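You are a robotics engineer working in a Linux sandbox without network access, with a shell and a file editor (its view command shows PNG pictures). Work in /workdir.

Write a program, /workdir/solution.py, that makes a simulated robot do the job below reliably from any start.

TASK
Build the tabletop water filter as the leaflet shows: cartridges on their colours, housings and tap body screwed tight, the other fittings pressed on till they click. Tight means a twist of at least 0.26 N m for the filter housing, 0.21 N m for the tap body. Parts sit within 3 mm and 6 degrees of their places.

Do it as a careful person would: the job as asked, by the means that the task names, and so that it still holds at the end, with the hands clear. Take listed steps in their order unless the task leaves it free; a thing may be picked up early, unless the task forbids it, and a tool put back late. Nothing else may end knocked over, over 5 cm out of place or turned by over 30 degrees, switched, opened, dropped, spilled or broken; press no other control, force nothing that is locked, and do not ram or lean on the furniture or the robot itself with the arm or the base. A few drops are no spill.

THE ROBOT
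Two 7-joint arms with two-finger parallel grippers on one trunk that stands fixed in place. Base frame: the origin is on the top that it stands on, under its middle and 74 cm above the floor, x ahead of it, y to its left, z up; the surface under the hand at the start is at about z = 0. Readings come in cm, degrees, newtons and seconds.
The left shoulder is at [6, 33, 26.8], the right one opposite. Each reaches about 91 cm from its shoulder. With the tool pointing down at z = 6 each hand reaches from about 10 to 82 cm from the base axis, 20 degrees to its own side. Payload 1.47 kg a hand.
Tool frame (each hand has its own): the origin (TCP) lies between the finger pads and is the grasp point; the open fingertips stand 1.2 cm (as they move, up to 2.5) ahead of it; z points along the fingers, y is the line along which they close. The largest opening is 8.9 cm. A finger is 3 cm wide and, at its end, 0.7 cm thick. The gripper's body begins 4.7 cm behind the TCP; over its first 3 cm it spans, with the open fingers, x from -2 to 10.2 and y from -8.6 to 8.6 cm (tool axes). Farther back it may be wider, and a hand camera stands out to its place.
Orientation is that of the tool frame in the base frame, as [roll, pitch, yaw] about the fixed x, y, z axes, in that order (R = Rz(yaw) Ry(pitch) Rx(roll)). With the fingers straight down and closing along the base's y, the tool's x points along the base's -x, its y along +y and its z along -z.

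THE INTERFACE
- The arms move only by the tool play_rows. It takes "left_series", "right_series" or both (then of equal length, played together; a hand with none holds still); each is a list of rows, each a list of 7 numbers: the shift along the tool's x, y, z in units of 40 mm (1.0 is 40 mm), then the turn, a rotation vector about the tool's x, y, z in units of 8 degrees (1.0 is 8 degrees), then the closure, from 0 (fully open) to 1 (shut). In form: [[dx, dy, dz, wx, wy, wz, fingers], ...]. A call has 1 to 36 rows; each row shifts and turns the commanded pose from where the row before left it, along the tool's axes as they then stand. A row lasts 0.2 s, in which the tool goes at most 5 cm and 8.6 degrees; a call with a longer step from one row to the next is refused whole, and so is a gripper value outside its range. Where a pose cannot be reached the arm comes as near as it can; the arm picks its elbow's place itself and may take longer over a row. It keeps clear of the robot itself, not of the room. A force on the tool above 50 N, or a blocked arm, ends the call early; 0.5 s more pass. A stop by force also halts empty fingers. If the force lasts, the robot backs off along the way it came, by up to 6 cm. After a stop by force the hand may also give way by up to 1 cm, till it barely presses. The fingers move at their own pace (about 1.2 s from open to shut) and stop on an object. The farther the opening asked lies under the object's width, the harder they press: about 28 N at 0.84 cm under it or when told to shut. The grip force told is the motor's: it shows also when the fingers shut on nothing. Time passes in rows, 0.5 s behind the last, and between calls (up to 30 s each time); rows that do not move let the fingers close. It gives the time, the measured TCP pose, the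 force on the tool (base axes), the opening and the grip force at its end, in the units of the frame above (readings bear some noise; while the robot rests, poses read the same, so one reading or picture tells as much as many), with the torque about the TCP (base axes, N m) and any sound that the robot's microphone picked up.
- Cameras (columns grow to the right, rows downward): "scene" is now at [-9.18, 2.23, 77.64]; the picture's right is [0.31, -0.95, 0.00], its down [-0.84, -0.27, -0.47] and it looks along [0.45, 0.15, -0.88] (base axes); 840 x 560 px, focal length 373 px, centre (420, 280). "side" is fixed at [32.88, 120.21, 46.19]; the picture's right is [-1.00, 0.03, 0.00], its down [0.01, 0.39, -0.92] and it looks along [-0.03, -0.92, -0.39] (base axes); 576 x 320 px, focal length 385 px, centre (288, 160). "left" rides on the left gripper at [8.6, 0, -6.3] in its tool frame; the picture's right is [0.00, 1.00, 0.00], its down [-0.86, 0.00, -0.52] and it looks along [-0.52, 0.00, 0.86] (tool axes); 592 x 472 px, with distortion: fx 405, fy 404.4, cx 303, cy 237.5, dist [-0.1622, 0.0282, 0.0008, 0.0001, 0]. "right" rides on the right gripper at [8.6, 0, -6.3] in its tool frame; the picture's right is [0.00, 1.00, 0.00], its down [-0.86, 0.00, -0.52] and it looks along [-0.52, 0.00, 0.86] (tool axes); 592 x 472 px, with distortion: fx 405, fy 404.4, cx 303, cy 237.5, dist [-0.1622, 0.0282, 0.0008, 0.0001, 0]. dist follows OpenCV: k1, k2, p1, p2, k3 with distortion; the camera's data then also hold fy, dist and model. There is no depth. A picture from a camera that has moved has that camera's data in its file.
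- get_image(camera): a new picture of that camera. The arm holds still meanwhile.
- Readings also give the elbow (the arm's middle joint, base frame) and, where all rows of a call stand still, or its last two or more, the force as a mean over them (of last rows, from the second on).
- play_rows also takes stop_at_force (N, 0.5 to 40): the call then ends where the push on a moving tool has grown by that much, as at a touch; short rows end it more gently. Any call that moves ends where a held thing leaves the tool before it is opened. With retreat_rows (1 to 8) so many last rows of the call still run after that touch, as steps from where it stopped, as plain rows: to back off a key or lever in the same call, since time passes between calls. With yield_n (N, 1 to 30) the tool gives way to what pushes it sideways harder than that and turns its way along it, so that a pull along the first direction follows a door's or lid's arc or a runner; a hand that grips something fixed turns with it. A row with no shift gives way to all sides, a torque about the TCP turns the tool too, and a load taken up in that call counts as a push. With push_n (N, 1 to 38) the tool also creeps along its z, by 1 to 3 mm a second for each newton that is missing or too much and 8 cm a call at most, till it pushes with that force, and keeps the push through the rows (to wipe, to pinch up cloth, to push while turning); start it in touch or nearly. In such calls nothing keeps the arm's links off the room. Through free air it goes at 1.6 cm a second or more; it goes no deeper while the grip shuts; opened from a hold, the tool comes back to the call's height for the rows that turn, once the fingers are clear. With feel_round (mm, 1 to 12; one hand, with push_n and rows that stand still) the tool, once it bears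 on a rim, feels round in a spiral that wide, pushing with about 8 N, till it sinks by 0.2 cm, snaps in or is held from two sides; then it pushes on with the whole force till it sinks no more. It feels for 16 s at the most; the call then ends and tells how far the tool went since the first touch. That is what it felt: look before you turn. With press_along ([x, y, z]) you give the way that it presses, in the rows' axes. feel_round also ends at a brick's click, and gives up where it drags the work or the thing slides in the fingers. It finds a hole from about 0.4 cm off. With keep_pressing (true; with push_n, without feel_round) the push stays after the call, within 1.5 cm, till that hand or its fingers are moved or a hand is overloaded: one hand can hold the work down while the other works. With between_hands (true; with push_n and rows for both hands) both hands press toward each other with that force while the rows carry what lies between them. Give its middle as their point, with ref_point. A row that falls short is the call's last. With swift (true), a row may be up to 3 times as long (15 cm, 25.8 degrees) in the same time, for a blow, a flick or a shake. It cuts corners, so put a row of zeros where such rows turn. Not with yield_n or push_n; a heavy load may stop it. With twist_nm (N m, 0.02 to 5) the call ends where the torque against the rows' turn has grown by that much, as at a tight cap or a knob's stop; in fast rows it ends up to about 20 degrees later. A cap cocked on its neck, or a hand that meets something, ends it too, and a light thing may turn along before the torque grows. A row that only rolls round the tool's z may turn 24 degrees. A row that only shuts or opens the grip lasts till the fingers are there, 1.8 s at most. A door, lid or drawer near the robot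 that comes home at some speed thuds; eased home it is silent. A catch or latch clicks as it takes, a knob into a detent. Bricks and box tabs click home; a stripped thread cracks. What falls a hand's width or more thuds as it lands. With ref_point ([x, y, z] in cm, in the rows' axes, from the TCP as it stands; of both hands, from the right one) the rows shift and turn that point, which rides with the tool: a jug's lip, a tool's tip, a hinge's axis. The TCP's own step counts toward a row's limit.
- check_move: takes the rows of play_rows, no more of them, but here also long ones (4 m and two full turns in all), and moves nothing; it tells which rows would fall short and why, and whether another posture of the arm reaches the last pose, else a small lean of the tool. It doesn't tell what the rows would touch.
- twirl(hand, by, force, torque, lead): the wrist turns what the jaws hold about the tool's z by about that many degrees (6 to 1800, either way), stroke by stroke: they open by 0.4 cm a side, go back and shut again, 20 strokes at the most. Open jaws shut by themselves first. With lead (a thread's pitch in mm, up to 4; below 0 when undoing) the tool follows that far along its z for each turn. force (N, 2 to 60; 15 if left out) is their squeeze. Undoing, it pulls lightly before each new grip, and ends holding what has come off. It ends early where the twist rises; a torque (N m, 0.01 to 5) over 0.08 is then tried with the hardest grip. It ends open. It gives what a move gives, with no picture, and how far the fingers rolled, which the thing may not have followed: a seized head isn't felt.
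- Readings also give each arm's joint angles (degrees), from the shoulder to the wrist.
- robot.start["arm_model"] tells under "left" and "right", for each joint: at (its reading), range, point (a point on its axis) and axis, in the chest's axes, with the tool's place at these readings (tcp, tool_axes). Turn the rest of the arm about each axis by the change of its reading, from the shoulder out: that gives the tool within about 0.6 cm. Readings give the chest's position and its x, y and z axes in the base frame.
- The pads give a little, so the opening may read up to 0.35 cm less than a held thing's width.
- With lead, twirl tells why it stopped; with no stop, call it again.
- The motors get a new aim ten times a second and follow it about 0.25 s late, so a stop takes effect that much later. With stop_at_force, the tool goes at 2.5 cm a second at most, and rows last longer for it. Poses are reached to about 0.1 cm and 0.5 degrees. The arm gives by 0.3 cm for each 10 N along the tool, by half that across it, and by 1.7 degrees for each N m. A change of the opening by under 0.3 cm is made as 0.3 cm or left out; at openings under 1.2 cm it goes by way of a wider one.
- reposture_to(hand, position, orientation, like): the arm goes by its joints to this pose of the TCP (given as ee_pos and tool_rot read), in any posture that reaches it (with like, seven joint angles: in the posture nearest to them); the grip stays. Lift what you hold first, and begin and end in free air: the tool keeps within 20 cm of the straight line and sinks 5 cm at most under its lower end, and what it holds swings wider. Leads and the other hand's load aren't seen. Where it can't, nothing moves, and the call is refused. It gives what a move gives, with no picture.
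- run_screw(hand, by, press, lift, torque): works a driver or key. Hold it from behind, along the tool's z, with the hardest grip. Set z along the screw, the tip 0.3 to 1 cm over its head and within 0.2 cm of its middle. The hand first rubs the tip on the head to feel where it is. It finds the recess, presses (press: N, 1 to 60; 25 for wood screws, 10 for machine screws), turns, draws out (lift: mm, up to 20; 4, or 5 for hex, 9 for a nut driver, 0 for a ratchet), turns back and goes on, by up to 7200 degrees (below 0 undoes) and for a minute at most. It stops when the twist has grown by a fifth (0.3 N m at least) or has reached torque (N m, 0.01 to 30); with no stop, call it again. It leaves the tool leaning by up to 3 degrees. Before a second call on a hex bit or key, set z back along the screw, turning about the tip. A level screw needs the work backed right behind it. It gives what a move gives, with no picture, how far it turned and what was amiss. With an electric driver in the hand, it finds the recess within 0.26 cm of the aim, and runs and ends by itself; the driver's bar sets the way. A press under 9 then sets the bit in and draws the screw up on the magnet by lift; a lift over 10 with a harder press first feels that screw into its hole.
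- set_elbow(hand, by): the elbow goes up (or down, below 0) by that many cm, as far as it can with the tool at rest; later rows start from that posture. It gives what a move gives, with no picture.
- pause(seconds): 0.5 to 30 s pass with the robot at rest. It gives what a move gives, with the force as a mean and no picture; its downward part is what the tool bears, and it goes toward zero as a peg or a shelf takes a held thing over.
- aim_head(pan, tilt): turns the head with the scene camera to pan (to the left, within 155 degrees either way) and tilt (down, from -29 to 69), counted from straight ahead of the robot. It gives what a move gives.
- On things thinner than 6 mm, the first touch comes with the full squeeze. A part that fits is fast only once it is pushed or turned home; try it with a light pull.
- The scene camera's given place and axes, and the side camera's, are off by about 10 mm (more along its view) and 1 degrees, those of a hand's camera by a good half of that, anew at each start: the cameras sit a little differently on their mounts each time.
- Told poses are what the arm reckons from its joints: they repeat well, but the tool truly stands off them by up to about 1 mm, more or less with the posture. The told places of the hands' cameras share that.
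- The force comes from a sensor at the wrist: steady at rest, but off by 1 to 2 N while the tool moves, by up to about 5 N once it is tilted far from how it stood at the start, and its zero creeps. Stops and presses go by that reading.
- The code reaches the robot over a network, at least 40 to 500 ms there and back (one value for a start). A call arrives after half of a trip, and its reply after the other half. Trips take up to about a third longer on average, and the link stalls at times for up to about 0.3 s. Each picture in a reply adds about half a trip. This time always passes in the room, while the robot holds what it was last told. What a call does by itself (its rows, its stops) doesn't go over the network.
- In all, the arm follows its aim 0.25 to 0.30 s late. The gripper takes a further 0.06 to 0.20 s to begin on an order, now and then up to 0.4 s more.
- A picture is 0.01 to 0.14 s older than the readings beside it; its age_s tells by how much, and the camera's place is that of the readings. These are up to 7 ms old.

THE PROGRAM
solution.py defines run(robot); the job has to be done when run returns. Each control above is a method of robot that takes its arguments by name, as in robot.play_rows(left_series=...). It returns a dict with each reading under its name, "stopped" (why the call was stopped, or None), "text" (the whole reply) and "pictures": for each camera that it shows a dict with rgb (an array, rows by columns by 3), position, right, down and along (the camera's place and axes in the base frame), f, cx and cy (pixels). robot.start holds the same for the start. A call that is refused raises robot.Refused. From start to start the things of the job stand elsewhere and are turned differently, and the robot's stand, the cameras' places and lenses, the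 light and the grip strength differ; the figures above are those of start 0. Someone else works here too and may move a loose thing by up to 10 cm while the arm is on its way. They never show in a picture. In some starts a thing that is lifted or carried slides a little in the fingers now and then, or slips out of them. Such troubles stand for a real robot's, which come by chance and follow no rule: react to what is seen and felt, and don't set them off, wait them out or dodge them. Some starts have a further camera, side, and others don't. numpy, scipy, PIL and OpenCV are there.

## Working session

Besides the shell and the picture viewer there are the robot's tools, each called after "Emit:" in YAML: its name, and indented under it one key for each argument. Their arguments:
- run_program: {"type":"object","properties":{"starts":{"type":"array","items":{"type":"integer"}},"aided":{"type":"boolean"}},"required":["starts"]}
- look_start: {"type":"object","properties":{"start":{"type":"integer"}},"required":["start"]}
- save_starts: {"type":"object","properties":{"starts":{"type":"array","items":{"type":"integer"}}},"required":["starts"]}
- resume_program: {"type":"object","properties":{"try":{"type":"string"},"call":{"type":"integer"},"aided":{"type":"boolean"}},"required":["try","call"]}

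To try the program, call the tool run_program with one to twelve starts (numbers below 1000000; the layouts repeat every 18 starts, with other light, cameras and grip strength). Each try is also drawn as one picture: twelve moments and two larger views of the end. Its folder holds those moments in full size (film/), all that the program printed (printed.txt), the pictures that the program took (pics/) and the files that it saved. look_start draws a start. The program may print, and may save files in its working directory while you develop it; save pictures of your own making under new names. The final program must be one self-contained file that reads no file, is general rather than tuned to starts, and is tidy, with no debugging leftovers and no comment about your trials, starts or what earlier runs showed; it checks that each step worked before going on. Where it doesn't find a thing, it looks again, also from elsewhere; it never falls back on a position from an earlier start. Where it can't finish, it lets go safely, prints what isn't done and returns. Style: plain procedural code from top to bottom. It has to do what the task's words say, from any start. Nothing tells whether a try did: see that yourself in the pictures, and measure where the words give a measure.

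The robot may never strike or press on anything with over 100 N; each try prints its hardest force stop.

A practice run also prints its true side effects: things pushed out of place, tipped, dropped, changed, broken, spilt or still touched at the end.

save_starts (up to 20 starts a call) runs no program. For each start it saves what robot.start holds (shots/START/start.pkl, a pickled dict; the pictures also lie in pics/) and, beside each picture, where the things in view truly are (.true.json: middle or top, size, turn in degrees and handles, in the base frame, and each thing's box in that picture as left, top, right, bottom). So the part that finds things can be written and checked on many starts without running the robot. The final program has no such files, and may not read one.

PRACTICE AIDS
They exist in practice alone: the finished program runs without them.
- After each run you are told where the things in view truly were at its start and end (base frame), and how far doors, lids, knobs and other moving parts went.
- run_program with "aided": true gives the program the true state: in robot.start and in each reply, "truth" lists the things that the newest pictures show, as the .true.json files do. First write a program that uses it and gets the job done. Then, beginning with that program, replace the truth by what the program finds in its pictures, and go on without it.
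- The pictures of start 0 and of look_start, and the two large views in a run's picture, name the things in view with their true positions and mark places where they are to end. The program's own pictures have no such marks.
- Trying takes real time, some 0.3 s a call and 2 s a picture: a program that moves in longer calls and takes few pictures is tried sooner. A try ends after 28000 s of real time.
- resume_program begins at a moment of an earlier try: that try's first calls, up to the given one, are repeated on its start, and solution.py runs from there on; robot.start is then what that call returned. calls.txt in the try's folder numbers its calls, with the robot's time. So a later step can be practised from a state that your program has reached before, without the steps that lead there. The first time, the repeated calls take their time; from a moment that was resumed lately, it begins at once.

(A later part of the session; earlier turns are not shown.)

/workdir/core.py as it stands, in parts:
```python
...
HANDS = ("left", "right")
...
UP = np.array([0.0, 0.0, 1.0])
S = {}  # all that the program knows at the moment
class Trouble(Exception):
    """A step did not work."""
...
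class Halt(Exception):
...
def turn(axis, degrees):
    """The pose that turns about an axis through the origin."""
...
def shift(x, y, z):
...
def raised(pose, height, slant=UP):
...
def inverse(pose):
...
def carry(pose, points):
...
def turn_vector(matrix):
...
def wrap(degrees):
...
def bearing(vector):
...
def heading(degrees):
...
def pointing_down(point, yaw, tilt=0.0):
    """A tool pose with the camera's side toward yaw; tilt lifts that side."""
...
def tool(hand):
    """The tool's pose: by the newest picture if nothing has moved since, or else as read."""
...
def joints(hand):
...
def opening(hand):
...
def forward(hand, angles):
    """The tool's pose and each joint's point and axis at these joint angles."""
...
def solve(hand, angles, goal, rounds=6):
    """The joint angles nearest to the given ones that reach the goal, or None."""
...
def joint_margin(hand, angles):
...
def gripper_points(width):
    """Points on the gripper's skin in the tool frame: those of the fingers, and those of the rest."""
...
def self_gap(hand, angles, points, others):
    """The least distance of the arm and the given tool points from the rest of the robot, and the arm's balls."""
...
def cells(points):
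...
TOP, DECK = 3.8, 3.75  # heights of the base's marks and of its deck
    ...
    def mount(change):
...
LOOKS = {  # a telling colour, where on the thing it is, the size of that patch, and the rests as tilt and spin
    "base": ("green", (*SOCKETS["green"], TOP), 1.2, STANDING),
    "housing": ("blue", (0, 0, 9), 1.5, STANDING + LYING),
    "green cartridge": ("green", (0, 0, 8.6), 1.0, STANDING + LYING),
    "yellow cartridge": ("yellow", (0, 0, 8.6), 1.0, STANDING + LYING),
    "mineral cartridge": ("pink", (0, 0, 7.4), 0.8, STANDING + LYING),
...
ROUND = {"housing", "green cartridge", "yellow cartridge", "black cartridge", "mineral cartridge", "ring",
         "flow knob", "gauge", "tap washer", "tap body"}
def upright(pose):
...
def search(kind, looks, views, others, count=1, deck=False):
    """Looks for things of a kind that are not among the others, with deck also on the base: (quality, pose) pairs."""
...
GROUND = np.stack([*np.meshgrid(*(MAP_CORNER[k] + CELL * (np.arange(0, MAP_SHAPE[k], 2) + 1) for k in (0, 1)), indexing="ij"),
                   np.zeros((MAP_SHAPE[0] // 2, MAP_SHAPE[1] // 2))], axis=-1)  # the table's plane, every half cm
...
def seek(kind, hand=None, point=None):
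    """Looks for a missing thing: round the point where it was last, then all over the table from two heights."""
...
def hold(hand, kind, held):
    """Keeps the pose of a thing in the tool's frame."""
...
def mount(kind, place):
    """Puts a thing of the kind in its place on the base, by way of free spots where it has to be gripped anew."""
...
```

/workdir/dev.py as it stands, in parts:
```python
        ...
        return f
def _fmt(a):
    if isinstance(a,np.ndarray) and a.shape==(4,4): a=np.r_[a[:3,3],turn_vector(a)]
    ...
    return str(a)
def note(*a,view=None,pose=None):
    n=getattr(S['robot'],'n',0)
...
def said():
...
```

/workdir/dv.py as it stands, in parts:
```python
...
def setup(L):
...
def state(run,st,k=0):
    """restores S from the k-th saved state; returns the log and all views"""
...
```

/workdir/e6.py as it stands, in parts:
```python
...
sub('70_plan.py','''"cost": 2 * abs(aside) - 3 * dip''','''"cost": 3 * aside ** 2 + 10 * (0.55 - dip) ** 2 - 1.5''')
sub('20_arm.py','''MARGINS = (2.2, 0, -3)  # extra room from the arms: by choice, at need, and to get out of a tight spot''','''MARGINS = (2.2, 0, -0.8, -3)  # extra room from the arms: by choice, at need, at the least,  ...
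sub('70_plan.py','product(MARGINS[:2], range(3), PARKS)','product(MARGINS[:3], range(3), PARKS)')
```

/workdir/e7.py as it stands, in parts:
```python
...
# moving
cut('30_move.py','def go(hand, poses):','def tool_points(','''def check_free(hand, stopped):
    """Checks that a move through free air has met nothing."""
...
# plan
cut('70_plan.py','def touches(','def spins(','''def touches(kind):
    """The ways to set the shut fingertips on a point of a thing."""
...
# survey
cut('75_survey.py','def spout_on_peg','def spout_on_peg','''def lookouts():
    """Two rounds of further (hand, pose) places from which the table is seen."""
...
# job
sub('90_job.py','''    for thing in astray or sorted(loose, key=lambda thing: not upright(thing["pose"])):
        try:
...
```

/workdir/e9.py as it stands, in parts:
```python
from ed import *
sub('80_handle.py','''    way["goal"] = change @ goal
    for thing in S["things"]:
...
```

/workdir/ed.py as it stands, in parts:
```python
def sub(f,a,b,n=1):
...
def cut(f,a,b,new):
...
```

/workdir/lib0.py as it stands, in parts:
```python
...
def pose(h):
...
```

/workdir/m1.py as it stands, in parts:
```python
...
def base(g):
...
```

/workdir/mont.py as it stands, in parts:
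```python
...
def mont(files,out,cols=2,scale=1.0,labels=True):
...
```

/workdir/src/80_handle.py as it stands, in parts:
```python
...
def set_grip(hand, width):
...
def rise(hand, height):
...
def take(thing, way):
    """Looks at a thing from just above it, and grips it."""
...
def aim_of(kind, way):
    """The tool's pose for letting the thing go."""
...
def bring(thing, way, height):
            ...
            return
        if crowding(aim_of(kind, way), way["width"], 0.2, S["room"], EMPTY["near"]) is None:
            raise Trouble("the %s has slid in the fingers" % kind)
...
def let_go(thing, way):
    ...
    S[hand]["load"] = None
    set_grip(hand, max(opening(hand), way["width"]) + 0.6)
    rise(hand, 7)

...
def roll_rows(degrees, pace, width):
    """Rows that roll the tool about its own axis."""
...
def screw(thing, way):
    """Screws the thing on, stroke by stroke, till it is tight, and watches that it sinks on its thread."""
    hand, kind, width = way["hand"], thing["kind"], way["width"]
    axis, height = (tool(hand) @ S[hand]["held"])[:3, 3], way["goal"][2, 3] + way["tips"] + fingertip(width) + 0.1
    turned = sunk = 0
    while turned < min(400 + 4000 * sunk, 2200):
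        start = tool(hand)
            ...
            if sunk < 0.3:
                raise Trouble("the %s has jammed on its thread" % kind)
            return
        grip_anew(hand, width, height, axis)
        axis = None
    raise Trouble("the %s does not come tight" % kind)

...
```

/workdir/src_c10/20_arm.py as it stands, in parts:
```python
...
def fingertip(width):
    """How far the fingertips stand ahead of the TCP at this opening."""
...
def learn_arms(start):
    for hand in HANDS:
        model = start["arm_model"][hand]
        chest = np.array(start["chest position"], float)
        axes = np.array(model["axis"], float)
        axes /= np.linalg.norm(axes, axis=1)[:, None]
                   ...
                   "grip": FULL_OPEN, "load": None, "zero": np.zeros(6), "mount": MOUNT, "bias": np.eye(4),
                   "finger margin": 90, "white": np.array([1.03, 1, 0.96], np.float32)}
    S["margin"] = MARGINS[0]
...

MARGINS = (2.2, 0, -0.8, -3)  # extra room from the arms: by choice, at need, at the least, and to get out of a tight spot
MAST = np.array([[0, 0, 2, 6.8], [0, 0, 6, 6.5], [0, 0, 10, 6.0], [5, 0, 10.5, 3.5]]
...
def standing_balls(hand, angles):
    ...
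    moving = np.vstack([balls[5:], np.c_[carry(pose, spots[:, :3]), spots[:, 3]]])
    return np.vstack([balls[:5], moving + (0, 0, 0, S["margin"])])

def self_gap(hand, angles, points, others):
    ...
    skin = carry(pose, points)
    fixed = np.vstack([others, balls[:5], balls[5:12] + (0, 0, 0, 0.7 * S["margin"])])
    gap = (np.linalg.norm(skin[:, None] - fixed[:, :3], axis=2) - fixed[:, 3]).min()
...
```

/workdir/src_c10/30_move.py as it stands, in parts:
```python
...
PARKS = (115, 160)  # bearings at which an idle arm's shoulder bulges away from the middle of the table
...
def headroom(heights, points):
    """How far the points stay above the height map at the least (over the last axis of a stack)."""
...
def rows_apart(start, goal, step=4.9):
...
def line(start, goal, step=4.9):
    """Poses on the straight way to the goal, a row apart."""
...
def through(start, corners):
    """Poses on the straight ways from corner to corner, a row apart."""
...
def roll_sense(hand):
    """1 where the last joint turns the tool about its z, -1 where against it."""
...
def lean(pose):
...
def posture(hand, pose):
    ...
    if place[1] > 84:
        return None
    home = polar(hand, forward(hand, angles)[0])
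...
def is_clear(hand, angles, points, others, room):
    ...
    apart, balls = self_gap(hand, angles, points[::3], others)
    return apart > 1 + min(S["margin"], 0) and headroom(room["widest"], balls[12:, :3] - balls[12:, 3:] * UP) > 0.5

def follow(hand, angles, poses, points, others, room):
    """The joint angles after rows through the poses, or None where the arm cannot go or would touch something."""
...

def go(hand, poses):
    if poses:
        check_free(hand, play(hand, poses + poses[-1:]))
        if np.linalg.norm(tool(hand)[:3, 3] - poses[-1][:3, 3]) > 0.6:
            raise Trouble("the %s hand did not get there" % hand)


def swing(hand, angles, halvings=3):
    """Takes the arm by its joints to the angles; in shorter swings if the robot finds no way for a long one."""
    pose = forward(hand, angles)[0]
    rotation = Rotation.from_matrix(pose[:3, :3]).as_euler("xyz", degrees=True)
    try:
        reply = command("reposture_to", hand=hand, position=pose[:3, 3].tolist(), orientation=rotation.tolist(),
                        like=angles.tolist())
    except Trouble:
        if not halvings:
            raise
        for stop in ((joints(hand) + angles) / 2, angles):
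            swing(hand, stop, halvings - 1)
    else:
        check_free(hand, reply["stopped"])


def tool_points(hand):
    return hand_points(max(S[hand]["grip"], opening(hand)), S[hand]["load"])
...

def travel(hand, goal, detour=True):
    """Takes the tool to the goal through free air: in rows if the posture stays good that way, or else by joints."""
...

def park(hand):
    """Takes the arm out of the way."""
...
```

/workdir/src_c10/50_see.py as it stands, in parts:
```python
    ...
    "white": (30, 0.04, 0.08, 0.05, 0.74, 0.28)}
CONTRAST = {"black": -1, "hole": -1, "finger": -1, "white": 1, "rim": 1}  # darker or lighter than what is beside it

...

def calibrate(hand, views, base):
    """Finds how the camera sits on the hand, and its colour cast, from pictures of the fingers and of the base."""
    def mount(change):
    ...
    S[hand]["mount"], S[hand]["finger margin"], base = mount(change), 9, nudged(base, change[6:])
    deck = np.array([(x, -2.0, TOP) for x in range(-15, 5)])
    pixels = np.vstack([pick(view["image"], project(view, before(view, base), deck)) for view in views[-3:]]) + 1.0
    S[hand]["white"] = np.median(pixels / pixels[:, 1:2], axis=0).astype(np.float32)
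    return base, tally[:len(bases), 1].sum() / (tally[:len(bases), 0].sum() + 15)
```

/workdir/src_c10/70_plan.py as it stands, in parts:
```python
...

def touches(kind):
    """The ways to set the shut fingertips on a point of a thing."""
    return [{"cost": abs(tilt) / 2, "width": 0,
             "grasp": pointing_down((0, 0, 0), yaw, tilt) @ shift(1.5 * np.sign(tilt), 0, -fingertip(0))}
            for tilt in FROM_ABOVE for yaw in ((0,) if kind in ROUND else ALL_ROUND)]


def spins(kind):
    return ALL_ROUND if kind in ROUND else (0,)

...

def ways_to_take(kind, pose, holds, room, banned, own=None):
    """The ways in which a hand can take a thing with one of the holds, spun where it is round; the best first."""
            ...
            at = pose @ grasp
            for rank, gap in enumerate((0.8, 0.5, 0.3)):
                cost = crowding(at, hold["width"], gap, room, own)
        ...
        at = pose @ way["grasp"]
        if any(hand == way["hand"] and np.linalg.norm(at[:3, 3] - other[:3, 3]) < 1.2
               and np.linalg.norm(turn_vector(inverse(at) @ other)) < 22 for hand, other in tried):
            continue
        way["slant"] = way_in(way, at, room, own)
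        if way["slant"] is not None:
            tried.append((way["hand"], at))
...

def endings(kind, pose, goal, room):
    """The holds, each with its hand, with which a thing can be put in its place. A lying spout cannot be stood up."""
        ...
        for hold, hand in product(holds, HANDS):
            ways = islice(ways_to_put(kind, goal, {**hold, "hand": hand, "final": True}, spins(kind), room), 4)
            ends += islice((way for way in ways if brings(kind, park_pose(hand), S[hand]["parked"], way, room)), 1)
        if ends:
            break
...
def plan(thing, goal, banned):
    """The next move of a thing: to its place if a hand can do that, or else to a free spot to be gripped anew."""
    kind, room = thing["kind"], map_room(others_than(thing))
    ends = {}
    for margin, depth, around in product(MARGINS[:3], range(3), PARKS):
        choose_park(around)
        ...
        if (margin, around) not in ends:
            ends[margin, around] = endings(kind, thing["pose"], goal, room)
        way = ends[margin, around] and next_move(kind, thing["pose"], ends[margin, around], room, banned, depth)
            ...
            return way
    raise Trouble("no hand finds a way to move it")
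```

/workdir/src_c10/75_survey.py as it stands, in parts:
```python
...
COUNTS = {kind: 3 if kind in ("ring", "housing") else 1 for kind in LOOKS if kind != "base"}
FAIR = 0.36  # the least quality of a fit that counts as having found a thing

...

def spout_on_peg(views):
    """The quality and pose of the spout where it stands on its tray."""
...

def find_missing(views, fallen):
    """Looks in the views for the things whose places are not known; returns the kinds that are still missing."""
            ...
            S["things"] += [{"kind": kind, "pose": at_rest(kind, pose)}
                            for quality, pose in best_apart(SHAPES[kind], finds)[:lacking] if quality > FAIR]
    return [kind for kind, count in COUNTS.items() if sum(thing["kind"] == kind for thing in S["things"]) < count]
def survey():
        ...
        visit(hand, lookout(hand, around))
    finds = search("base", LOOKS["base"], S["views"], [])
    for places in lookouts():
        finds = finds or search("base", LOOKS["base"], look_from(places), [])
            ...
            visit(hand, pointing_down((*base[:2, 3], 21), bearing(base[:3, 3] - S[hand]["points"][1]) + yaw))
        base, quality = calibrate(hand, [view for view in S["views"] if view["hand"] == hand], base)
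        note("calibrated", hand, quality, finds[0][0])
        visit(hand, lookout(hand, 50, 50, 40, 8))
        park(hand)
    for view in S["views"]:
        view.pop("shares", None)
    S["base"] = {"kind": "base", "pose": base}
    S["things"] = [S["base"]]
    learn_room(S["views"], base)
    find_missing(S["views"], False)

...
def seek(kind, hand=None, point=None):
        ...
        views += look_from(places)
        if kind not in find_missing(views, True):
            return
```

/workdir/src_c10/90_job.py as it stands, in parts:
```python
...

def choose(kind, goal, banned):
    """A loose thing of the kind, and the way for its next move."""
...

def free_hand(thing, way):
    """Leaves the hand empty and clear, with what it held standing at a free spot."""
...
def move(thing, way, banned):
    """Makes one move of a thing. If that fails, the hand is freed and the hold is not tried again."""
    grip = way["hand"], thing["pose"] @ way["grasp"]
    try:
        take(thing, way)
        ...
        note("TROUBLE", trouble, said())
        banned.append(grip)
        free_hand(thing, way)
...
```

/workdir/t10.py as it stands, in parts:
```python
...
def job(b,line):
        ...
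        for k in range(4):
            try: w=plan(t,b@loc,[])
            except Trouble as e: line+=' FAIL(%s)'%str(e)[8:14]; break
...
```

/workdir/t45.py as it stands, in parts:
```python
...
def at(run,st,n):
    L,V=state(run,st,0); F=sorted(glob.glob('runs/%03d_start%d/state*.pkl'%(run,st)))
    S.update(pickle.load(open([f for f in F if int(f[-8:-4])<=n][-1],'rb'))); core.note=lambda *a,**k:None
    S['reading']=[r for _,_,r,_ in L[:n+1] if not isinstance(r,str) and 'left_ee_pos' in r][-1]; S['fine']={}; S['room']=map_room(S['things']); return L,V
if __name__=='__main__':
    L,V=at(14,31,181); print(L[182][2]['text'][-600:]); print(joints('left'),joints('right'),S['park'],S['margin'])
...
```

```bash
cd /workdir && cat ed.py && python3 - <<'E'
from ed import *
# colour cast from the wood
cut('50_see.py','    deck = np.array([(x, -2.0, TOP)','    return base, tally[:len(bases), 1]','')
sub('50_see.py','''    """Finds how the camera sits on the hand, and its colour cast, from pictures of the fingers and of the base."""''','''    """Finds how the camera sits on the hand from pictures of the fingers and of the base; returns the base's pose."""''')
sub('50_see.py','''def calibrate(hand, views, base):''','''def learn_cast(hand, views):
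    """Finds the colour cast of a hand's camera from the table's wood."""
    spots = np.array([(x, y, 0.0) for x in range(5, 50) for y in range(-40, 41)])
    pixels = [pick(view["image"], shown[pick(open_part(view), shown)])
              for view in views for shown in [project(view, before(view, np.eye(4)), spots)]]
    pixels = np.vstack(pixels + [150 * WOOD]) + 1.0
    casts = pixels / pixels[:, 1:2] / WOOD
    wooden = (np.abs(np.log(casts)).max(axis=1) < 0.25) & (pixels.max(axis=1) < 245)
    S[hand]["white"] = np.median(casts[wooden], axis=0).astype(np.float32)


def calibrate(hand, views, base):''')
sub('50_see.py','''CONTRAST = {''','''WOOD = np.array([1.3, 1.0, 0.673])  # red, green and blue of the table in white light
CONTRAST = {''')
sub('75_survey.py','''    finds = search("base", LOOKS["base"], S["views"], [])
''','''    for hand in HANDS:
        learn_cast(hand, views_of(hand))
    finds = search("base", LOOKS["base"], S["views"], [])
''')
sub('75_survey.py','''calibrate(hand, [view for view in S["views"] if view["hand"] == hand], base)''','''calibrate(hand, views_of(hand), base)''')
sub('75_survey.py','''    for view in S["views"]:
        view.pop("shares", None)
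''','')
sub('75_survey.py','''def spout_on_peg(views):''','''def views_of(hand):
    return [view for view in S["views"] if view["hand"] == hand]


def spout_on_peg(views):''')
sub('20_arm.py','''"finger margin": 90, "white": np.array([1.03, 1, 0.96], np.float32)}''','''"finger margin": 90}''')
E
grep -n "white\"\]" src/*.py; sed -n '/^def calibrate/,$p' src/50_see.py | tail -8; python3 build.py
cat > t48.py <<'E'
from dv import *
import glob,json,os
core.note=lambda *a,**k:None
for d in sorted(glob.glob('runs/0*_start*')):
    run,st=int(d[5:8]),int(d.split('start')[1])
    if run<7 or not glob.glob(d+'/state*.pkl'): continue
    L,V=state(run,st,0); old={h:S[h]['white'] for h in HANDS}; V=setup(L)[:8]; line='%2d'%st
    for h in HANDS:
        learn_cast(h,[v for v in V if v['hand']==h]); line+=' %s %s'%(old[h][::2],S[h]['white'][::2])
    print(line)
E
python3 t48.py
```

```text
def sub(f,a,b,n=1):
    f='/workdir/src/'+f; s=open(f).read(); assert s.count(a)>=1,(f,a[:60]); assert n==0 or s.count(a)==n,(f,a[:60],s.count(a)); open(f,'w').write(s.replace(a,b))
def cut(f,a,b,new):
    f='/workdir/src/'+f; s=open(f).read(); i=s.index(a); j=s.index(b,i) if b else len(s); open(f,'w').write(s[:i]+new+s[j:])
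src/50_see.py:152:                  for k in (-1, 1)) * (0.5 / S[view["hand"]]["white"])
src/50_see.py:225:    S[hand]["white"] = np.median(casts[wooden], axis=0).astype(np.float32)
src/60_find.py:53:        small = np.minimum(small / S[view["hand"]]["white"], 255).astype(int) // 4
        change, _, tally = align([(plain, *fingers[-1][1:])], [1] * 3 + [0.01] * 3, (30, 15, 8, 4))
        guesses.append((tally[0, 1] / (tally[0, 0] + 15), start + change))
    start = max(guesses, key=lambda guess: guess[0])[1]
    change = align(bases + fingers, [0.3, 0.3, 0.3, 1, 1, 0.01, 0.8, 0.8, 0.05, 0.05, 0.05, 3], (22, 14, 10, 8, 6))[0]
    start, base = start + change[:6], nudged(base, change[6:])
    change, _, tally = align(bases + fingers, [0.3, 0.3, 0.3, 1, 1, 0.6, 0.3, 0.3, 0.05, 0.05, 0.05, 1], (6, 4, 4, 2, 2))
    S[hand]["mount"], S[hand]["finger margin"], base = mount(change), 9, nudged(base, change[6:])
    return base, tally[:len(bases), 1].sum() / (tally[:len(bases), 0].sum() + 15)
 1 [0.99 0.97] [1.   0.94] [1.02 0.98] [1.02 0.98]
18 [0.98 1.01] [0.98 1.02] [0.97 1.  ] [0.97 1.01]
 4 [1.06 0.93] [1.03 0.97] [1.   0.97] [1.01 0.98]
 8 [1.08 0.92] [1.04 0.99] [1.01 0.98] [1.01 1.  ]
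 9 [1.04 0.93] [1.04 0.93] [1.03 0.96] [1.04 0.96]
12 [1.07 0.89] [1.07 0.9 ] [1.06 0.9 ] [1.07 0.91]
13 [0.98 0.98] [0.99 1.  ] [1.02 0.96] [1.03 0.97]
14 [1.01 0.96] [1.03 0.94] [1.06 0.91] [1.07 0.92]
15 [1.04 0.94] [1.03 0.97] [1.04 0.96] [1.05 0.98]
16 [1.04 0.96] [1.03 0.98] [1.   1.01] [1.   1.03]
17 [1.06 0.9 ] [1.04 0.93] [0.9 1. ] [0.89 1.03]
19 [1.17 0.89] [1.17 0.89] [1.05 0.94] [1.05 0.96]
20 [1.05 0.95] [1.06 0.93] [1.06 0.95] [1.08 0.94]
21 [0.98 1.01] [0.98 1.02] [0.97 1.01] [0.96 1.06]
22 [1. 1.] [1.02 0.96] [1.   0.96] [1.03 0.98]
23 [1.02 0.95] [1.01 0.97] [1.01 0.99] [1.01 1.01]
24 [1.02 0.97] [1.02 0.98] [1.02 0.98] [1.01 1.  ]
25 [0.99 1.  ] [0.99 0.98] [1.   0.98] [1.02 0.96]
26 [1.02 0.98] [0.99 1.04] [0.98 1.01] [0.97 1.04]
31 [1.01 0.95] [1.02 0.94] [1.   0.91] [1.13 0.89]
41 [1.02 0.98] [0.99 1.02] [0.98 1.  ] [0.96 1.03]
42 [1.01 0.98] [1.   1.01] [1.04 0.96] [1.04 0.97]
44 [1.01 0.98] [0.98 1.02] [1.02 0.96] [1.03 0.96]
```

```bash
cd /workdir && python3 - <<'E'
from ed import *
cut('50_see.py','def learn_cast(','def calibrate(','''def learn_cast(hand, views, spots, colour):
    """Finds the colour cast of a hand's camera from spots of a known colour, if enough of them are well exposed."""
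    pixels = np.vstack([pick(view["image"], shown[pick(open_part(view), shown)]) + 1.0
                        for view in views for shown in [project(view, before(view, np.eye(4)), spots)]])
    casts = pixels / pixels[:, 1:2] / colour
    good = (np.abs(np.log(casts / S[hand]["white"])).max(axis=1) < 0.25) & (pixels.max(axis=1) < 245)
    if good.sum() > 30:
        S[hand]["white"] = np.median(casts[good], axis=0).astype(np.float32)
        for view in views:
            view.pop("shares", None)


''')
sub('50_see.py','WOOD = np.array([1.3, 1.0, 0.673])','WOOD = (1.3, 1.0, 0.685)')
sub('20_arm.py','''"finger margin": 90}''','''"finger margin": 90, "white": np.ones(3, np.float32)}''')
sub('75_survey.py','learn_cast(hand, views_of(hand))','learn_cast(hand, views_of(hand), GROUND[(np.abs(x - 28) < 22) & (np.abs(GROUND[..., 1]) < 40)], WOOD)')
sub('75_survey.py','''        note("calibrated"''','''        learn_cast(hand, views_of(hand), carry(base, np.linspace((-15, -2, TOP), (5, -2, TOP), 40)), 1)
        note("calibrated"''')
# weak finds are taken only after all rounds
sub('75_survey.py','def find_missing(views, fallen):','def find_missing(views, fallen, least):')
sub('75_survey.py','[:lacking] if quality > FAIR]','[:lacking] if quality > least]')
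sub('75_survey.py','find_missing(S["views"], False)','find_missing(S["views"], False, FAIR)')
sub('75_survey.py','FAIR = 0.36  # the least quality of a fit that counts as having found a thing','FAIR, GOOD = 0.36, 0.47  # the least quality of a fit that counts as a find, and that ends a search early')
sub('75_survey.py','if kind not in find_missing(views, True):','if kind not in find_missing(views, True, FAIR if places is rounds[-1] else GOOD):')
# guard margins
sub('20_arm.py','MARGINS = (2.2, 0, -0.8, -3)  # extra room from the arms: by choice, at need, at the least, and to get out of a tight spot','MARGINS = ((1, 2.2), (1, 0.9), (0.2, 1.1))  # room from the robot, and more from its arms: by choice, at need, at the least')
sub('20_arm.py','moving + (0, 0, 0, S["margin"])','moving + (0, 0, 0, S["margin"][1])')
sub('20_arm.py','0.7 * S["margin"])','0.7 * S["margin"][1])')
sub('30_move.py','apart > 1 + min(S["margin"], 0)','apart > S["margin"][0]')
sub('70_plan.py','product(MARGINS[:3], range(3), PARKS)','product(MARGINS, range(3), PARKS)')
# touches
sub('70_plan.py','''for rank, gap in enumerate((0.8, 0.5, 0.3)):''','''for rank, gap in enumerate((0.8, 0.5, 0.3) if hold["width"] else (0,)):''')
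cut('70_plan.py','def touches(','def spins(','''def touches(kind):
    """The ways to set the shut fingertips on a point of a thing, given by tilt and by where along the tips it is."""
    return [{"cost": abs(tilt) / 2 + 2 * abs(along), "width": 0,
             "grasp": pointing_down((0, 0, 0), yaw, tilt) @ shift(along, 0, -fingertip(0))}
            for tilt, along in [(tilt, 1.5 * np.sign(tilt)) for tilt in FROM_ABOVE] + [(0, 0.8), (0, -0.8)]
            for yaw in ((0,) if kind in ROUND else ALL_ROUND)]


''')
# bans
sub('70_plan.py','''        if any(hand == way["hand"] and np.linalg.norm(at[:3, 3] - other[:3, 3]) < 1.2
               and np.linalg.norm(turn_vector(inverse(at) @ other)) < 22 for hand, other in tried):
            continue
        way["slant"] = way_in(way, at, room, own)
''','''        way["slant"] = None if is_among(way["hand"], at, tried) else way_in(way, at, room, own)
''')
sub('70_plan.py','''def ways_to_take(''','''def is_among(hand, at, places):
    """Whether the hand's tool pose is about one of the (hand, pose) places."""
    return any(hand == whose and np.linalg.norm(at[:3, 3] - other[:3, 3]) < 1.2
               and np.linalg.norm(turn_vector(inverse(at) @ other)) < 22 for whose, other in places)


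def ways_to_take(''')
sub('70_plan.py','def endings(kind, pose, goal, room):','def endings(kind, pose, goal, room, banned):')
sub('70_plan.py','''            ways = islice(ways_to_put(kind, goal, {**hold, "hand": hand, "final": True}, spins(kind), room), 4)
            ends += islice((way for way in ways if brings(kind, park_pose(hand), S[hand]["parked"], way, room)), 1)
''','''            ways = (way for way in ways_to_put(kind, goal, {**hold, "hand": hand, "final": True}, spins(kind), room)
                    if not is_among(hand, way["goal"] @ way["grasp"], banned))
            ends += islice((way for way in islice(ways, 4) if brings(kind, park_pose(hand), S[hand]["parked"], way, room)), 1)
''')
sub('70_plan.py','endings(kind, thing["pose"], goal, room)','endings(kind, thing["pose"], goal, room, banned)')
sub('90_job.py','''    grip = way["hand"], thing["pose"] @ way["grasp"]
''','''    places = [(way["hand"], pose @ way["grasp"]) for pose in (thing["pose"], way["goal"])]
''')
sub('90_job.py','banned.append(grip)','banned += places[S[way["hand"]]["load"] is not None:]')
E
grep -n "MARGINS\|margin\"\]" src/*.py | cut -c1-170
```

```text
src/20_arm.py:50:    S["margin"] = MARGINS[0]
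src/20_arm.py:108:MARGINS = ((1, 2.2), (1, 0.9), (0.2, 1.1))  # room from the robot, and more from its arms: by choice, at need, at the least
src/20_arm.py:142:    return np.vstack([balls[:5], moving + (0, 0, 0, S["margin"][1])])
src/20_arm.py:149:    fixed = np.vstack([others, balls[:5], balls[5:12] + (0, 0, 0, 0.7 * S["margin"][1])])
src/30_move.py:93:    return apart > S["margin"][0] and headroom(room["widest"], balls[12:, :3] - balls[12:, 3:] * UP) > 0.5
src/30_move.py:221:def free_way(hand, goal, margins=MARGINS):
src/30_move.py:223:    for S["margin"] in margins:
src/50_see.py:109:        hidden = cv2.dilate(hidden, np.ones((S[view["hand"]]["finger margin"],) * 2, np.uint8))
src/50_see.py:252:    S[hand]["mount"], S[hand]["finger margin"], base = mount(change), 9, nudged(base, change[6:])
src/70_plan.py:281:    for margin, depth, around in product(MARGINS, range(3), PARKS):
src/70_plan.py:283:        S["margin"], S["deadline"] = margin, time.process_time() + 10 + 15 * depth
src/75_survey.py:88:        views += visit(hand, pose) if free_way(hand, pose, MARGINS[:1]) else []
src/90_job.py:45:    for S["margin"] in MARGINS[:2]:
```

```bash
cd /workdir && python3 - <<'E'
from ed import *
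sub('90_job.py','''    places = [(way["hand"], pose @ way["grasp"]) for pose in (thing["pose"], way["goal"])]
    try:
        take(thing, way)
''','''    places = [(way["hand"], thing["pose"] @ way["grasp"])]
    try:
        take(thing, way)
        places.append((way["hand"], way["goal"] @ way["grasp"]))
''')
sub('90_job.py','banned += places[S[way["hand"]]["load"] is not None:]','banned += places')
cut('90_job.py','def choose(','def free_hand(','''def loose(kind):
    return [thing for thing in S["things"] if thing["kind"] == kind and not thing.get("mounted")]


def choose(kind, goal, banned):
    """A loose thing of the kind, and the way for its next move. If there is none, the things are looked for anew."""
    for anew in (False, True):
        if anew:
            doubtful = loose(kind)
            S["things"] = [thing for thing in S["things"] if not any(thing is other for other in doubtful)]
            seek(kind)
        astray = [thing for thing in loose(kind) if np.linalg.norm((thing["pose"] - goal)[:2, 3]) < 4]
        candidates = astray or sorted(loose(kind), key=lambda thing: not upright(thing["pose"]))
        for bans, thing in product((banned, [])[:1 + bool(banned)], candidates):
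            way = plan(thing, goal, bans)
            if way:
                return thing, way
    raise Trouble("no hand finds a way to move the %s" % kind if loose(kind) else "no %s was found" % kind)


''')
sub('70_plan.py','''    raise Trouble("no hand finds a way to move it")''','''    return None''')
sub('70_plan.py','''or else to a free spot to be gripped anew."""''','''or else to a free spot to be gripped anew; or None."""''')
sub('70_plan.py','''"""The next move of a thing: to its place if a hand can do that, or else''','''"""A thing's next move: to its place if a hand can do that, or else''')
cut('30_move.py','def go(','def swing(','''def go(hand, poses):
    """Takes the tool through the poses in free air; returns whether it got to the last."""
    if poses:
        check_free(hand, play(hand, poses + poses[-1:]))
    return not poses or np.linalg.norm(tool(hand)[:3, 3] - poses[-1][:3, 3]) < 0.6


''')
cut('30_move.py','def travel(','def park(','''def back_off(hand):
    """Moves the tool a little, the way that takes the arm farthest from the rest of the robot."""
    start, points, others, options = tool(hand), tool_points(hand), rest_of_robot(hand), []
    for *step, roll in product((-2.5, 0, 2.5), (-2.5, 0, 2.5), (0, 2.5), (-25, 0, 25)):
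        poses = line(start, shift(*step) @ start @ turn(UP, roll), 1)
        angles = solve(hand, joints(hand), poses[-1], 12)
        if (angles is not None and joint_margin(hand, angles) > 6
                and all(headroom(S["room"]["near"], carry(pose, points)) > 0.3 for pose in poses)):
            options.append((self_gap(hand, angles, points, others)[0], poses))
    if options:
        play(hand, max(options, key=lambda option: option[0])[1], stop_at_force=8)


def drive(hand, up, stops, down, end):
    """Follows a route, in rows if the posture stays good that way, or else by joints; returns whether it got through."""
    corners = [tool(hand)] + up
    for pose, beyond in pairwise(forward(hand, angles)[0] for angles in sweep(stops, 1)):
        corners += [pose] if rows_apart(corners[-1], beyond) > 1 else []
    poses = through(tool(hand), corners + [forward(hand, last)[0] for last in stops[-1:]] + down)
    by_rows = follow(hand, joints(hand), poses, tool_points(hand), rest_of_robot(hand), S["room"])
    if not stops or by_rows is not None and np.abs(by_rows - end).max() < 20:
        return go(hand, poses)
    return go(hand, up) and all(swing(hand, angles) for angles in sweep(stops, 80)) and go(hand, down)


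def travel(hand, goal, detour=True):
    """Takes the tool to the goal through free air; out of a tight spot it backs off first, or goes by way of its park."""
    for attempt in range(4):
        way = free_way(hand, goal)
        if way and drive(hand, *way):
            return
        note("no way" if not way else "fell short", hand, attempt, said())
        if detour and attempt == 1:
            park(hand)
        elif detour and attempt > 1 and not way:
            break
        else:
            back_off(hand)
    raise Trouble("there is no free way for the %s hand" % hand)


''')
cut('30_move.py','def swing(','def tool_points(','''def swing(hand, angles, halvings=3):
    """Takes the arm by its joints to the angles, in shorter swings if a long one is refused; returns whether it could."""
    pose = forward(hand, angles)[0]
    rotation = Rotation.from_matrix(pose[:3, :3]).as_euler("xyz", degrees=True)
    try:
        reply = command("reposture_to", hand=hand, position=pose[:3, 3].tolist(), orientation=rotation.tolist(),
                        like=angles.tolist())
    except Trouble:
        return halvings > 0 and all(swing(hand, stop, halvings - 1) for stop in ((joints(hand) + angles) / 2, angles))
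    check_free(hand, reply["stopped"])
    return True


''')
sub('80_handle.py','''        if crowding(aim_of(kind, way), way["width"], 0.2, S["room"], EMPTY["near"]) is None:''','''        if crowding(raised(aim_of(kind, way), 0.3), way["width"], 0.2, S["room"], EMPTY["near"]) is None:''')
sub('80_handle.py','''    set_grip(hand, max(opening(hand), way["width"]) + 0.6)
    rise(hand, 7)''','''    if not S[hand]["grip"]:
        set_grip(hand, max(opening(hand), way["width"]) + 0.6)
    rise(hand, 7)''')
sub('80_handle.py','''    turned = sunk = 0
''','''    turned, sunk, first_roll = 0, 0, joints(hand)[6]
''')
sub('80_handle.py','''                raise Trouble("the %s has jammed on its thread" % kind)
            return
''','''                raise Trouble("the %s has jammed on its thread" % kind)
            set_grip(hand, width + 0.9)
            rows = roll_rows((first_roll - joints(hand)[6]) * roll_sense(hand), 23.9, width + 0.9)
            return check_free(hand, command("play_rows", **{hand + "_series": rows})["stopped"])
''')
sub('80_handle.py','''"""Screws the thing on, stroke by stroke, till it is tight, and watches that it sinks on its thread."""''','''"""Screws the thing on, stroke by stroke, watching that it sinks; once it is tight, opens and rolls back."""''')
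E
sed -i 's/        try: w=plan(t,b@loc,\[\])/        w=plan(t,b@loc,[])/; s/            except Trouble as e: line+=.*/            if not w: line+=" FAIL"; break/' t10.py; python3 build.py; cat t22.py
cat > t49.py <<'E'
from t45 import *
for st,n in ((42,56),(44,63),(31,81)):
    L,V=at(14,st,n); S['margin']=MARGINS[0]
    import re
    print([l[:150] for l in open('runs/014_start%d/notes.txt'%st) if n-6<=int(l.split()[0] if l[0].isdigit() else 0)<=n])
L,V=at(14,31,81); S['deadline']=1e9;S['margin']=MARGINS[0]
for k in range(3):
  goal=S['base']['pose']@STEPS[k][1]; line=''
  for a in range(0,360,30):
    w=next(ways_to_take('ring',shift(*(goal[:3,3]+2.5*heading(a)+1.5*UP)),touches('ring'),S['room'],[],EMPTY['near']),None)
    line+=' %s'%(w and '%s%.0f/%.0f'%(w['hand'][0],lean(w['grasp']),wrap(bearing(w['grasp'][:3,1])-a)%180))
  print(line)
E
python3 t49.py
```

```text
# whole job on the kinematic stand-in
from t10 import *
import fake
class F(fake.Fake):
    def play_rows(s,**kw):
        r=super().play_rows(**kw); r['stopped']=None; r['heard']=''; r['text']=''
        for h in HANDS:
            if h+'_series' in kw:
                if kw[h+'_series'][-1][6]>.999: r[h+'_opening']=W[0]
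                if 'stop_at_force' in kw: s.t+=.3
                if 'twist_nm' in kw:
                    s.tw+=sum(x[5] for x in kw[h+'_series'])*8
                    if s.tw>1050: s.tw=0; r['stopped']='twist'
                elif len(kw[h+'_series'])==2 and -kw[h+'_series'][0][2]*4<-.4 and 'stop_at_force' not in kw and W[1]: r['heard']='snap'
        return r
    def reposture_to(s,hand,position,orientation,like):
        s.r=dict(s.r); s.calls+=1; s.t+=1+np.abs(np.array(like)-s.r[hand+'_joint angles']).max()/50; s.sw+=1
        s.r[hand+'_ee_pos']=position; s.r[hand+'_tool_rot']=orientation; s.r[hand+'_joint angles']=like; s.r['stopped']=None; s.r['t']=s.t; return s.r
W=[0,0]
import faulthandler; faulthandler.dump_traceback_later(500,exit=True)
t0=core.take
def take2(thing,way): W[:]=way['width'],thing['kind'] in PRESSED; return t0(thing,way)
core.tighten=lambda *a:True; core.screw=lambda *a:None; core.take=take2; core.look=lambda h:None; core.best_variant=lambda k,p,*a:(.8,p); core.settle=lambda k,p,*a:(p,.8,0); core.find_in_hand=lambda *a:False; core.find_base=lambda *a:None; core.tare=lambda h:None; core.felt=lambda h:np.zeros(6); core.in_place=lambda *a:True; core.said=lambda:''
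core.note=lambda *a,**k: a[0] in('TROUBLE','LOST','MOVED','bear') and print('  ',*a)
for st in map(int,sys.argv[1:]):
    world(st); L=lg.load(8 if st>11 else 6,st); R=F(core,L[0][2]); R.tw=R.sw=0; R.r['stopped']=None; S.update(robot=R,reading=R.r,fine={},bumps=0,heard=''); S['room']=map_room(S['things'])
    for h in HANDS: park(h)
    o=''
    for kind,loc in STEPS:
        t=R.t; mount(kind,loc); o+=' %s%.0f'%(kind[:3],R.t-t)
    print(st,o,'total %.0f calls %d swings %d'%(R.t,R.calls,R.sw))
['50 104 down ring -0.08 [0 0 0.09 -0.22 -0.05 -0.06] None\n', '51 106 eased [-0.30 0.40 2.40 0.05 0.03 -0.01] [-0.01 0 0.09 -0.22 0.15 -0.06]\n', '52 107 grip ring 0.35 25.7\n', '56 114 held ring 0.08 [-0.11 0.09 -0.01 0.20 -1.31 -0.61] | 0.45 [-0.26 0.04 -0.19 4.16 -3.27 -0.04]\n', '56 114 base base 0.67 184 [-0.02 0.04 0.05 0 0 0.08]\n', "56 114 TROUBLE the ring has slid in the fingers right joints allow a turn about the tool's z of: [100.0, -250.0]\n"]
['58 130 see ring 0.67 [-0.03 -0.15 -0.03 0.13 0 3.66]\n', '59 133 down ring -0.11 [0.04 0.11 0.12 -0.10 -0.12 0.23] None\n', '60 134 eased [-0.30 -0.70 2.70 -0.04 -0.03 -0.01] [0.04 0.11 0.12 -0.10 -0.12 0.23]\n', '61 136 grip ring 0.40 25.7\n', '63 139 held ring 0.50 [-0.30 -0.16 -0.03 2.07 -4.59 3.36] | 0.46 [-0.35 -0.17 0.28 0.99 -9.11 1.54]\n', '63 139 base base 0.62 175 [-0.03 -0.02 0.03 -0.01 -0.01 -0.14]\n', "63 139 TROUBLE the ring has slid in the fingers right joints allow a turn about the tool's z of: [150.0, -200.0]\n"]
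['77 179 held ring 0.77 [-0.17 0.15 -0.03 1.31 -1.15 3.39] | 0.77 [-0.17 0.13 -0.11 2.06 -0.96 2.58]\n', '77 179 base base 0.74 166 [-0.10 -0.01 -0.09 0 0 -0.09]\n', '78 182 touch ring 0.04 [0.01 0.04] [-0.10 0 0.10 0 0 0.01] \n', '81 185 base base 0.77 143 [0 0.01 -0.01 0 0 0.02]\n', '81 185 after ring 0.71 [0.01 0 0.72 3.77 -13.5 -2.78] true [0.06 -0.06 -0.30 14.0 -64.0]\n', "81 185 TROUBLE no fingertip gets at the ring left joints allow a turn about the tool's z of: [220.0, -220.0]\n"]
 l15/140 l15/30 l15/30 l15/30 l30/120 l30/120 l30/90 l30/60 r15/150 l15/160 r15/40 r0/100
 l0/80 l0/80 l0/90 l0/90 l0/170 r0/80 r0/110 r0/100 l0/80 l0/90 l0/90 l0/100
 l0/80 l0/80 l0/90 l0/90 l0/90 l0/100 l0/70 l0/70 l0/80 l0/120 l0/90 l0/100
```

```bash
cd /workdir && cat > t50.py <<'E'
# replays logged replies through the present code: t50.py run st call [patch]
from t45 import *
import sys
exec(open('dev.py').read().split('def _fmt')[1].split('def note')[0].join(['def _fmt','']))
class End(BaseException): pass
class Replay:
    class Refused(Exception): pass
    def __init__(s,L,n): s.L=L; s.n=n; s.truth=None
    def __getattr__(s,name):
        def f(**kw):
            s.n+=1
            if s.n>=len(s.L) or s.L[s.n][0]!=name or set(kw)!=set(s.L[s.n][1]): print('diverges at',s.n,name,list(kw),'logged',s.L[s.n][0] if s.n<len(s.L) else None); raise End
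            r=s.L[s.n][2]
            if isinstance(r,str): raise s.Refused(r)
            return r
        return f
def replay(run,st,n):
    F=sorted(glob.glob('runs/%03d_start%d/state*.pkl'%(run,st))); n0=max(int(f[-8:-4]) for f in F if int(f[-8:-4])<=n)
    L,V=at(run,st,n0); S['robot']=Replay(L,n0); S['views']=[]; S['margin']=MARGINS[0]
    core.note=lambda *a,**k:print(S['robot'].n,' '.join(_fmt(x) for x in a)[:170]); core.said=lambda:''; core.true_rel=lambda *a:None; core._TN={}
    try: mount(*STEPS[S['step']])
    except End: pass
    return L,V
if __name__=='__main__':
    replay(*map(int,sys.argv[1:4]))
E
python3 t50.py 14 42 56 | tail -5; python3 t50.py 14 44 63 | tail -5
```

```text
51 eased [-0.30 0.40 2.40 0.05 0.03 -0.01] [-0.01 0 0.09 -0.22 0.15 -0.06]
52 grip ring 0.35 25.7
56 held ring 0.08 [-0.11 0.09 -0.01 0.20 -1.31 -0.61] | 0.45 [-0.26 0.04 -0.19 4.16 -3.27 -0.04]
56 base base 0.67 184 [-0.02 0.04 0.05 0 0 0.08]
diverges at 57 play_rows ['right_series'] logged play_rows
78 held ring 0.74 [-0.20 -0.23 -0.07 -0.85 -1.49 -3.43] | 0.76 [-0.19 -0.19 -0.29 -2.47 -0.50 -1.78]
78 base base 0.64 200 [0.01 0 0 0 0 -0.07]
79 touch ring 0.03 [0.04 0.01] [-0.20 -0.30 -0.10 0.06 -0.03 0.01] 
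82 base base 0.65 201 [-0.02 0.02 -0.05 0.01 0 0.03]
82 after ring 0.68 [0.08 -0.02 -0.07 0.07 -0.49 1.25] true None
```

```bash
cd /workdir && python3 t50.py 14 44 63 | head -12; python3 - <<'E'
from mont import mont
mont(['runs/014_start42/o/0056_held.jpg','runs/014_start44/o/0063_held.jpg'],'v/a.png',2)
E
```

```text
56 PLAN ring right True 15.0 14.9 0.80 0.80 [26.9 24.1 1.20]
58 see ring 0.67 [-0.03 -0.15 -0.03 0.13 0 3.66]
59 down ring -0.11 [0.04 0.11 0.12 -0.10 -0.12 0.23] None
60 eased [-0.30 -0.70 2.70 -0.04 -0.03 -0.01] [0.04 0.11 0.12 -0.10 -0.12 0.23]
61 grip ring 0.40 25.7
63 held ring 0.50 [-0.30 -0.16 -0.03 2.07 -4.59 3.36] | 0.46 [-0.35 -0.17 0.28 0.99 -9.11 1.54]
63 base base 0.62 175 [-0.03 -0.02 0.03 -0.01 -0.01 -0.14]
63 TROUBLE the ring has slid in the fingers 
67 held ring 0.50 [-0.26 0.43 -0.03 5.43 0.37 3.29] | 0.55 [-0.18 0.50 -0.20 7.62 0.64 4.04]
69 held ring 0.56 [0.04 0.13 -0.02 1.44 -0.63 1.69] | 0.57 [0.13 0.12 -0.15 1.81 -0.21 2.30]
70 set ring -0.27
72 PLAN ring right True 15.0 15.1 0.80 0.80 [16.7 -7.14 0]
```

View /workdir/v/a.png

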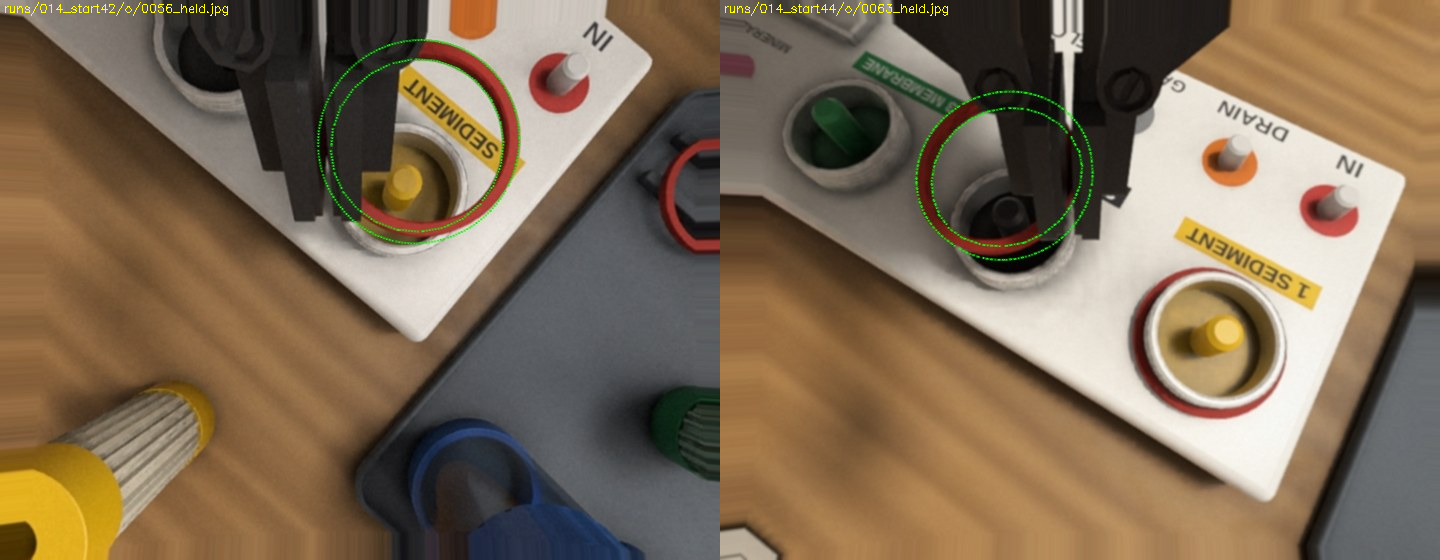

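```bash
cd /workdir && cat > t51.py <<'E'
from t50 import *
c0=core.crowding
def cr(pose,width,gap,room,own):
    r=c0(pose,width,gap,room,own)
    if gap==0.2:
        fingers, rest = (carry(pose, np.vstack(pair)) for pair in zip(gripper_points(width), gripper_points(width + 2 * gap)))
        h=fingers[:,2]-room['tight'][cells(fingers)]; i=h.argmin(); print(r,lean(pose),pose[2,1],h.min(),carry(inverse(S['base']['pose']),fingers[i]),carry(inverse(pose),fingers[i]),headroom(room['near'],rest),fingers[:,2].min())
    return r
core.crowding=cr
replay(14,44,63)
E
python3 t51.py | sed -n 6,10p
```

```text
63 held ring 0.50 [-0.30 -0.16 -0.03 2.07 -4.59 3.36] | 0.46 [-0.35 -0.17 0.28 0.99 -9.11 1.54]
63 base base 0.62 175 [-0.03 -0.02 0.03 -0.01 -0.01 -0.14]
None 19.597232481073895 0.04806580123787614 -0.03222898470402136 [-4.4   3.29  6.09] [-0.75  1.3   2.49] 4.824185237135897 5.656828170530471
63 TROUBLE the ring has slid in the fingers 
67 held ring 0.50 [-0.26 0.43 -0.03 5.43 0.37 3.29] | 0.55 [-0.18 0.50 -0.20 7.62 0.64 4.04]
```

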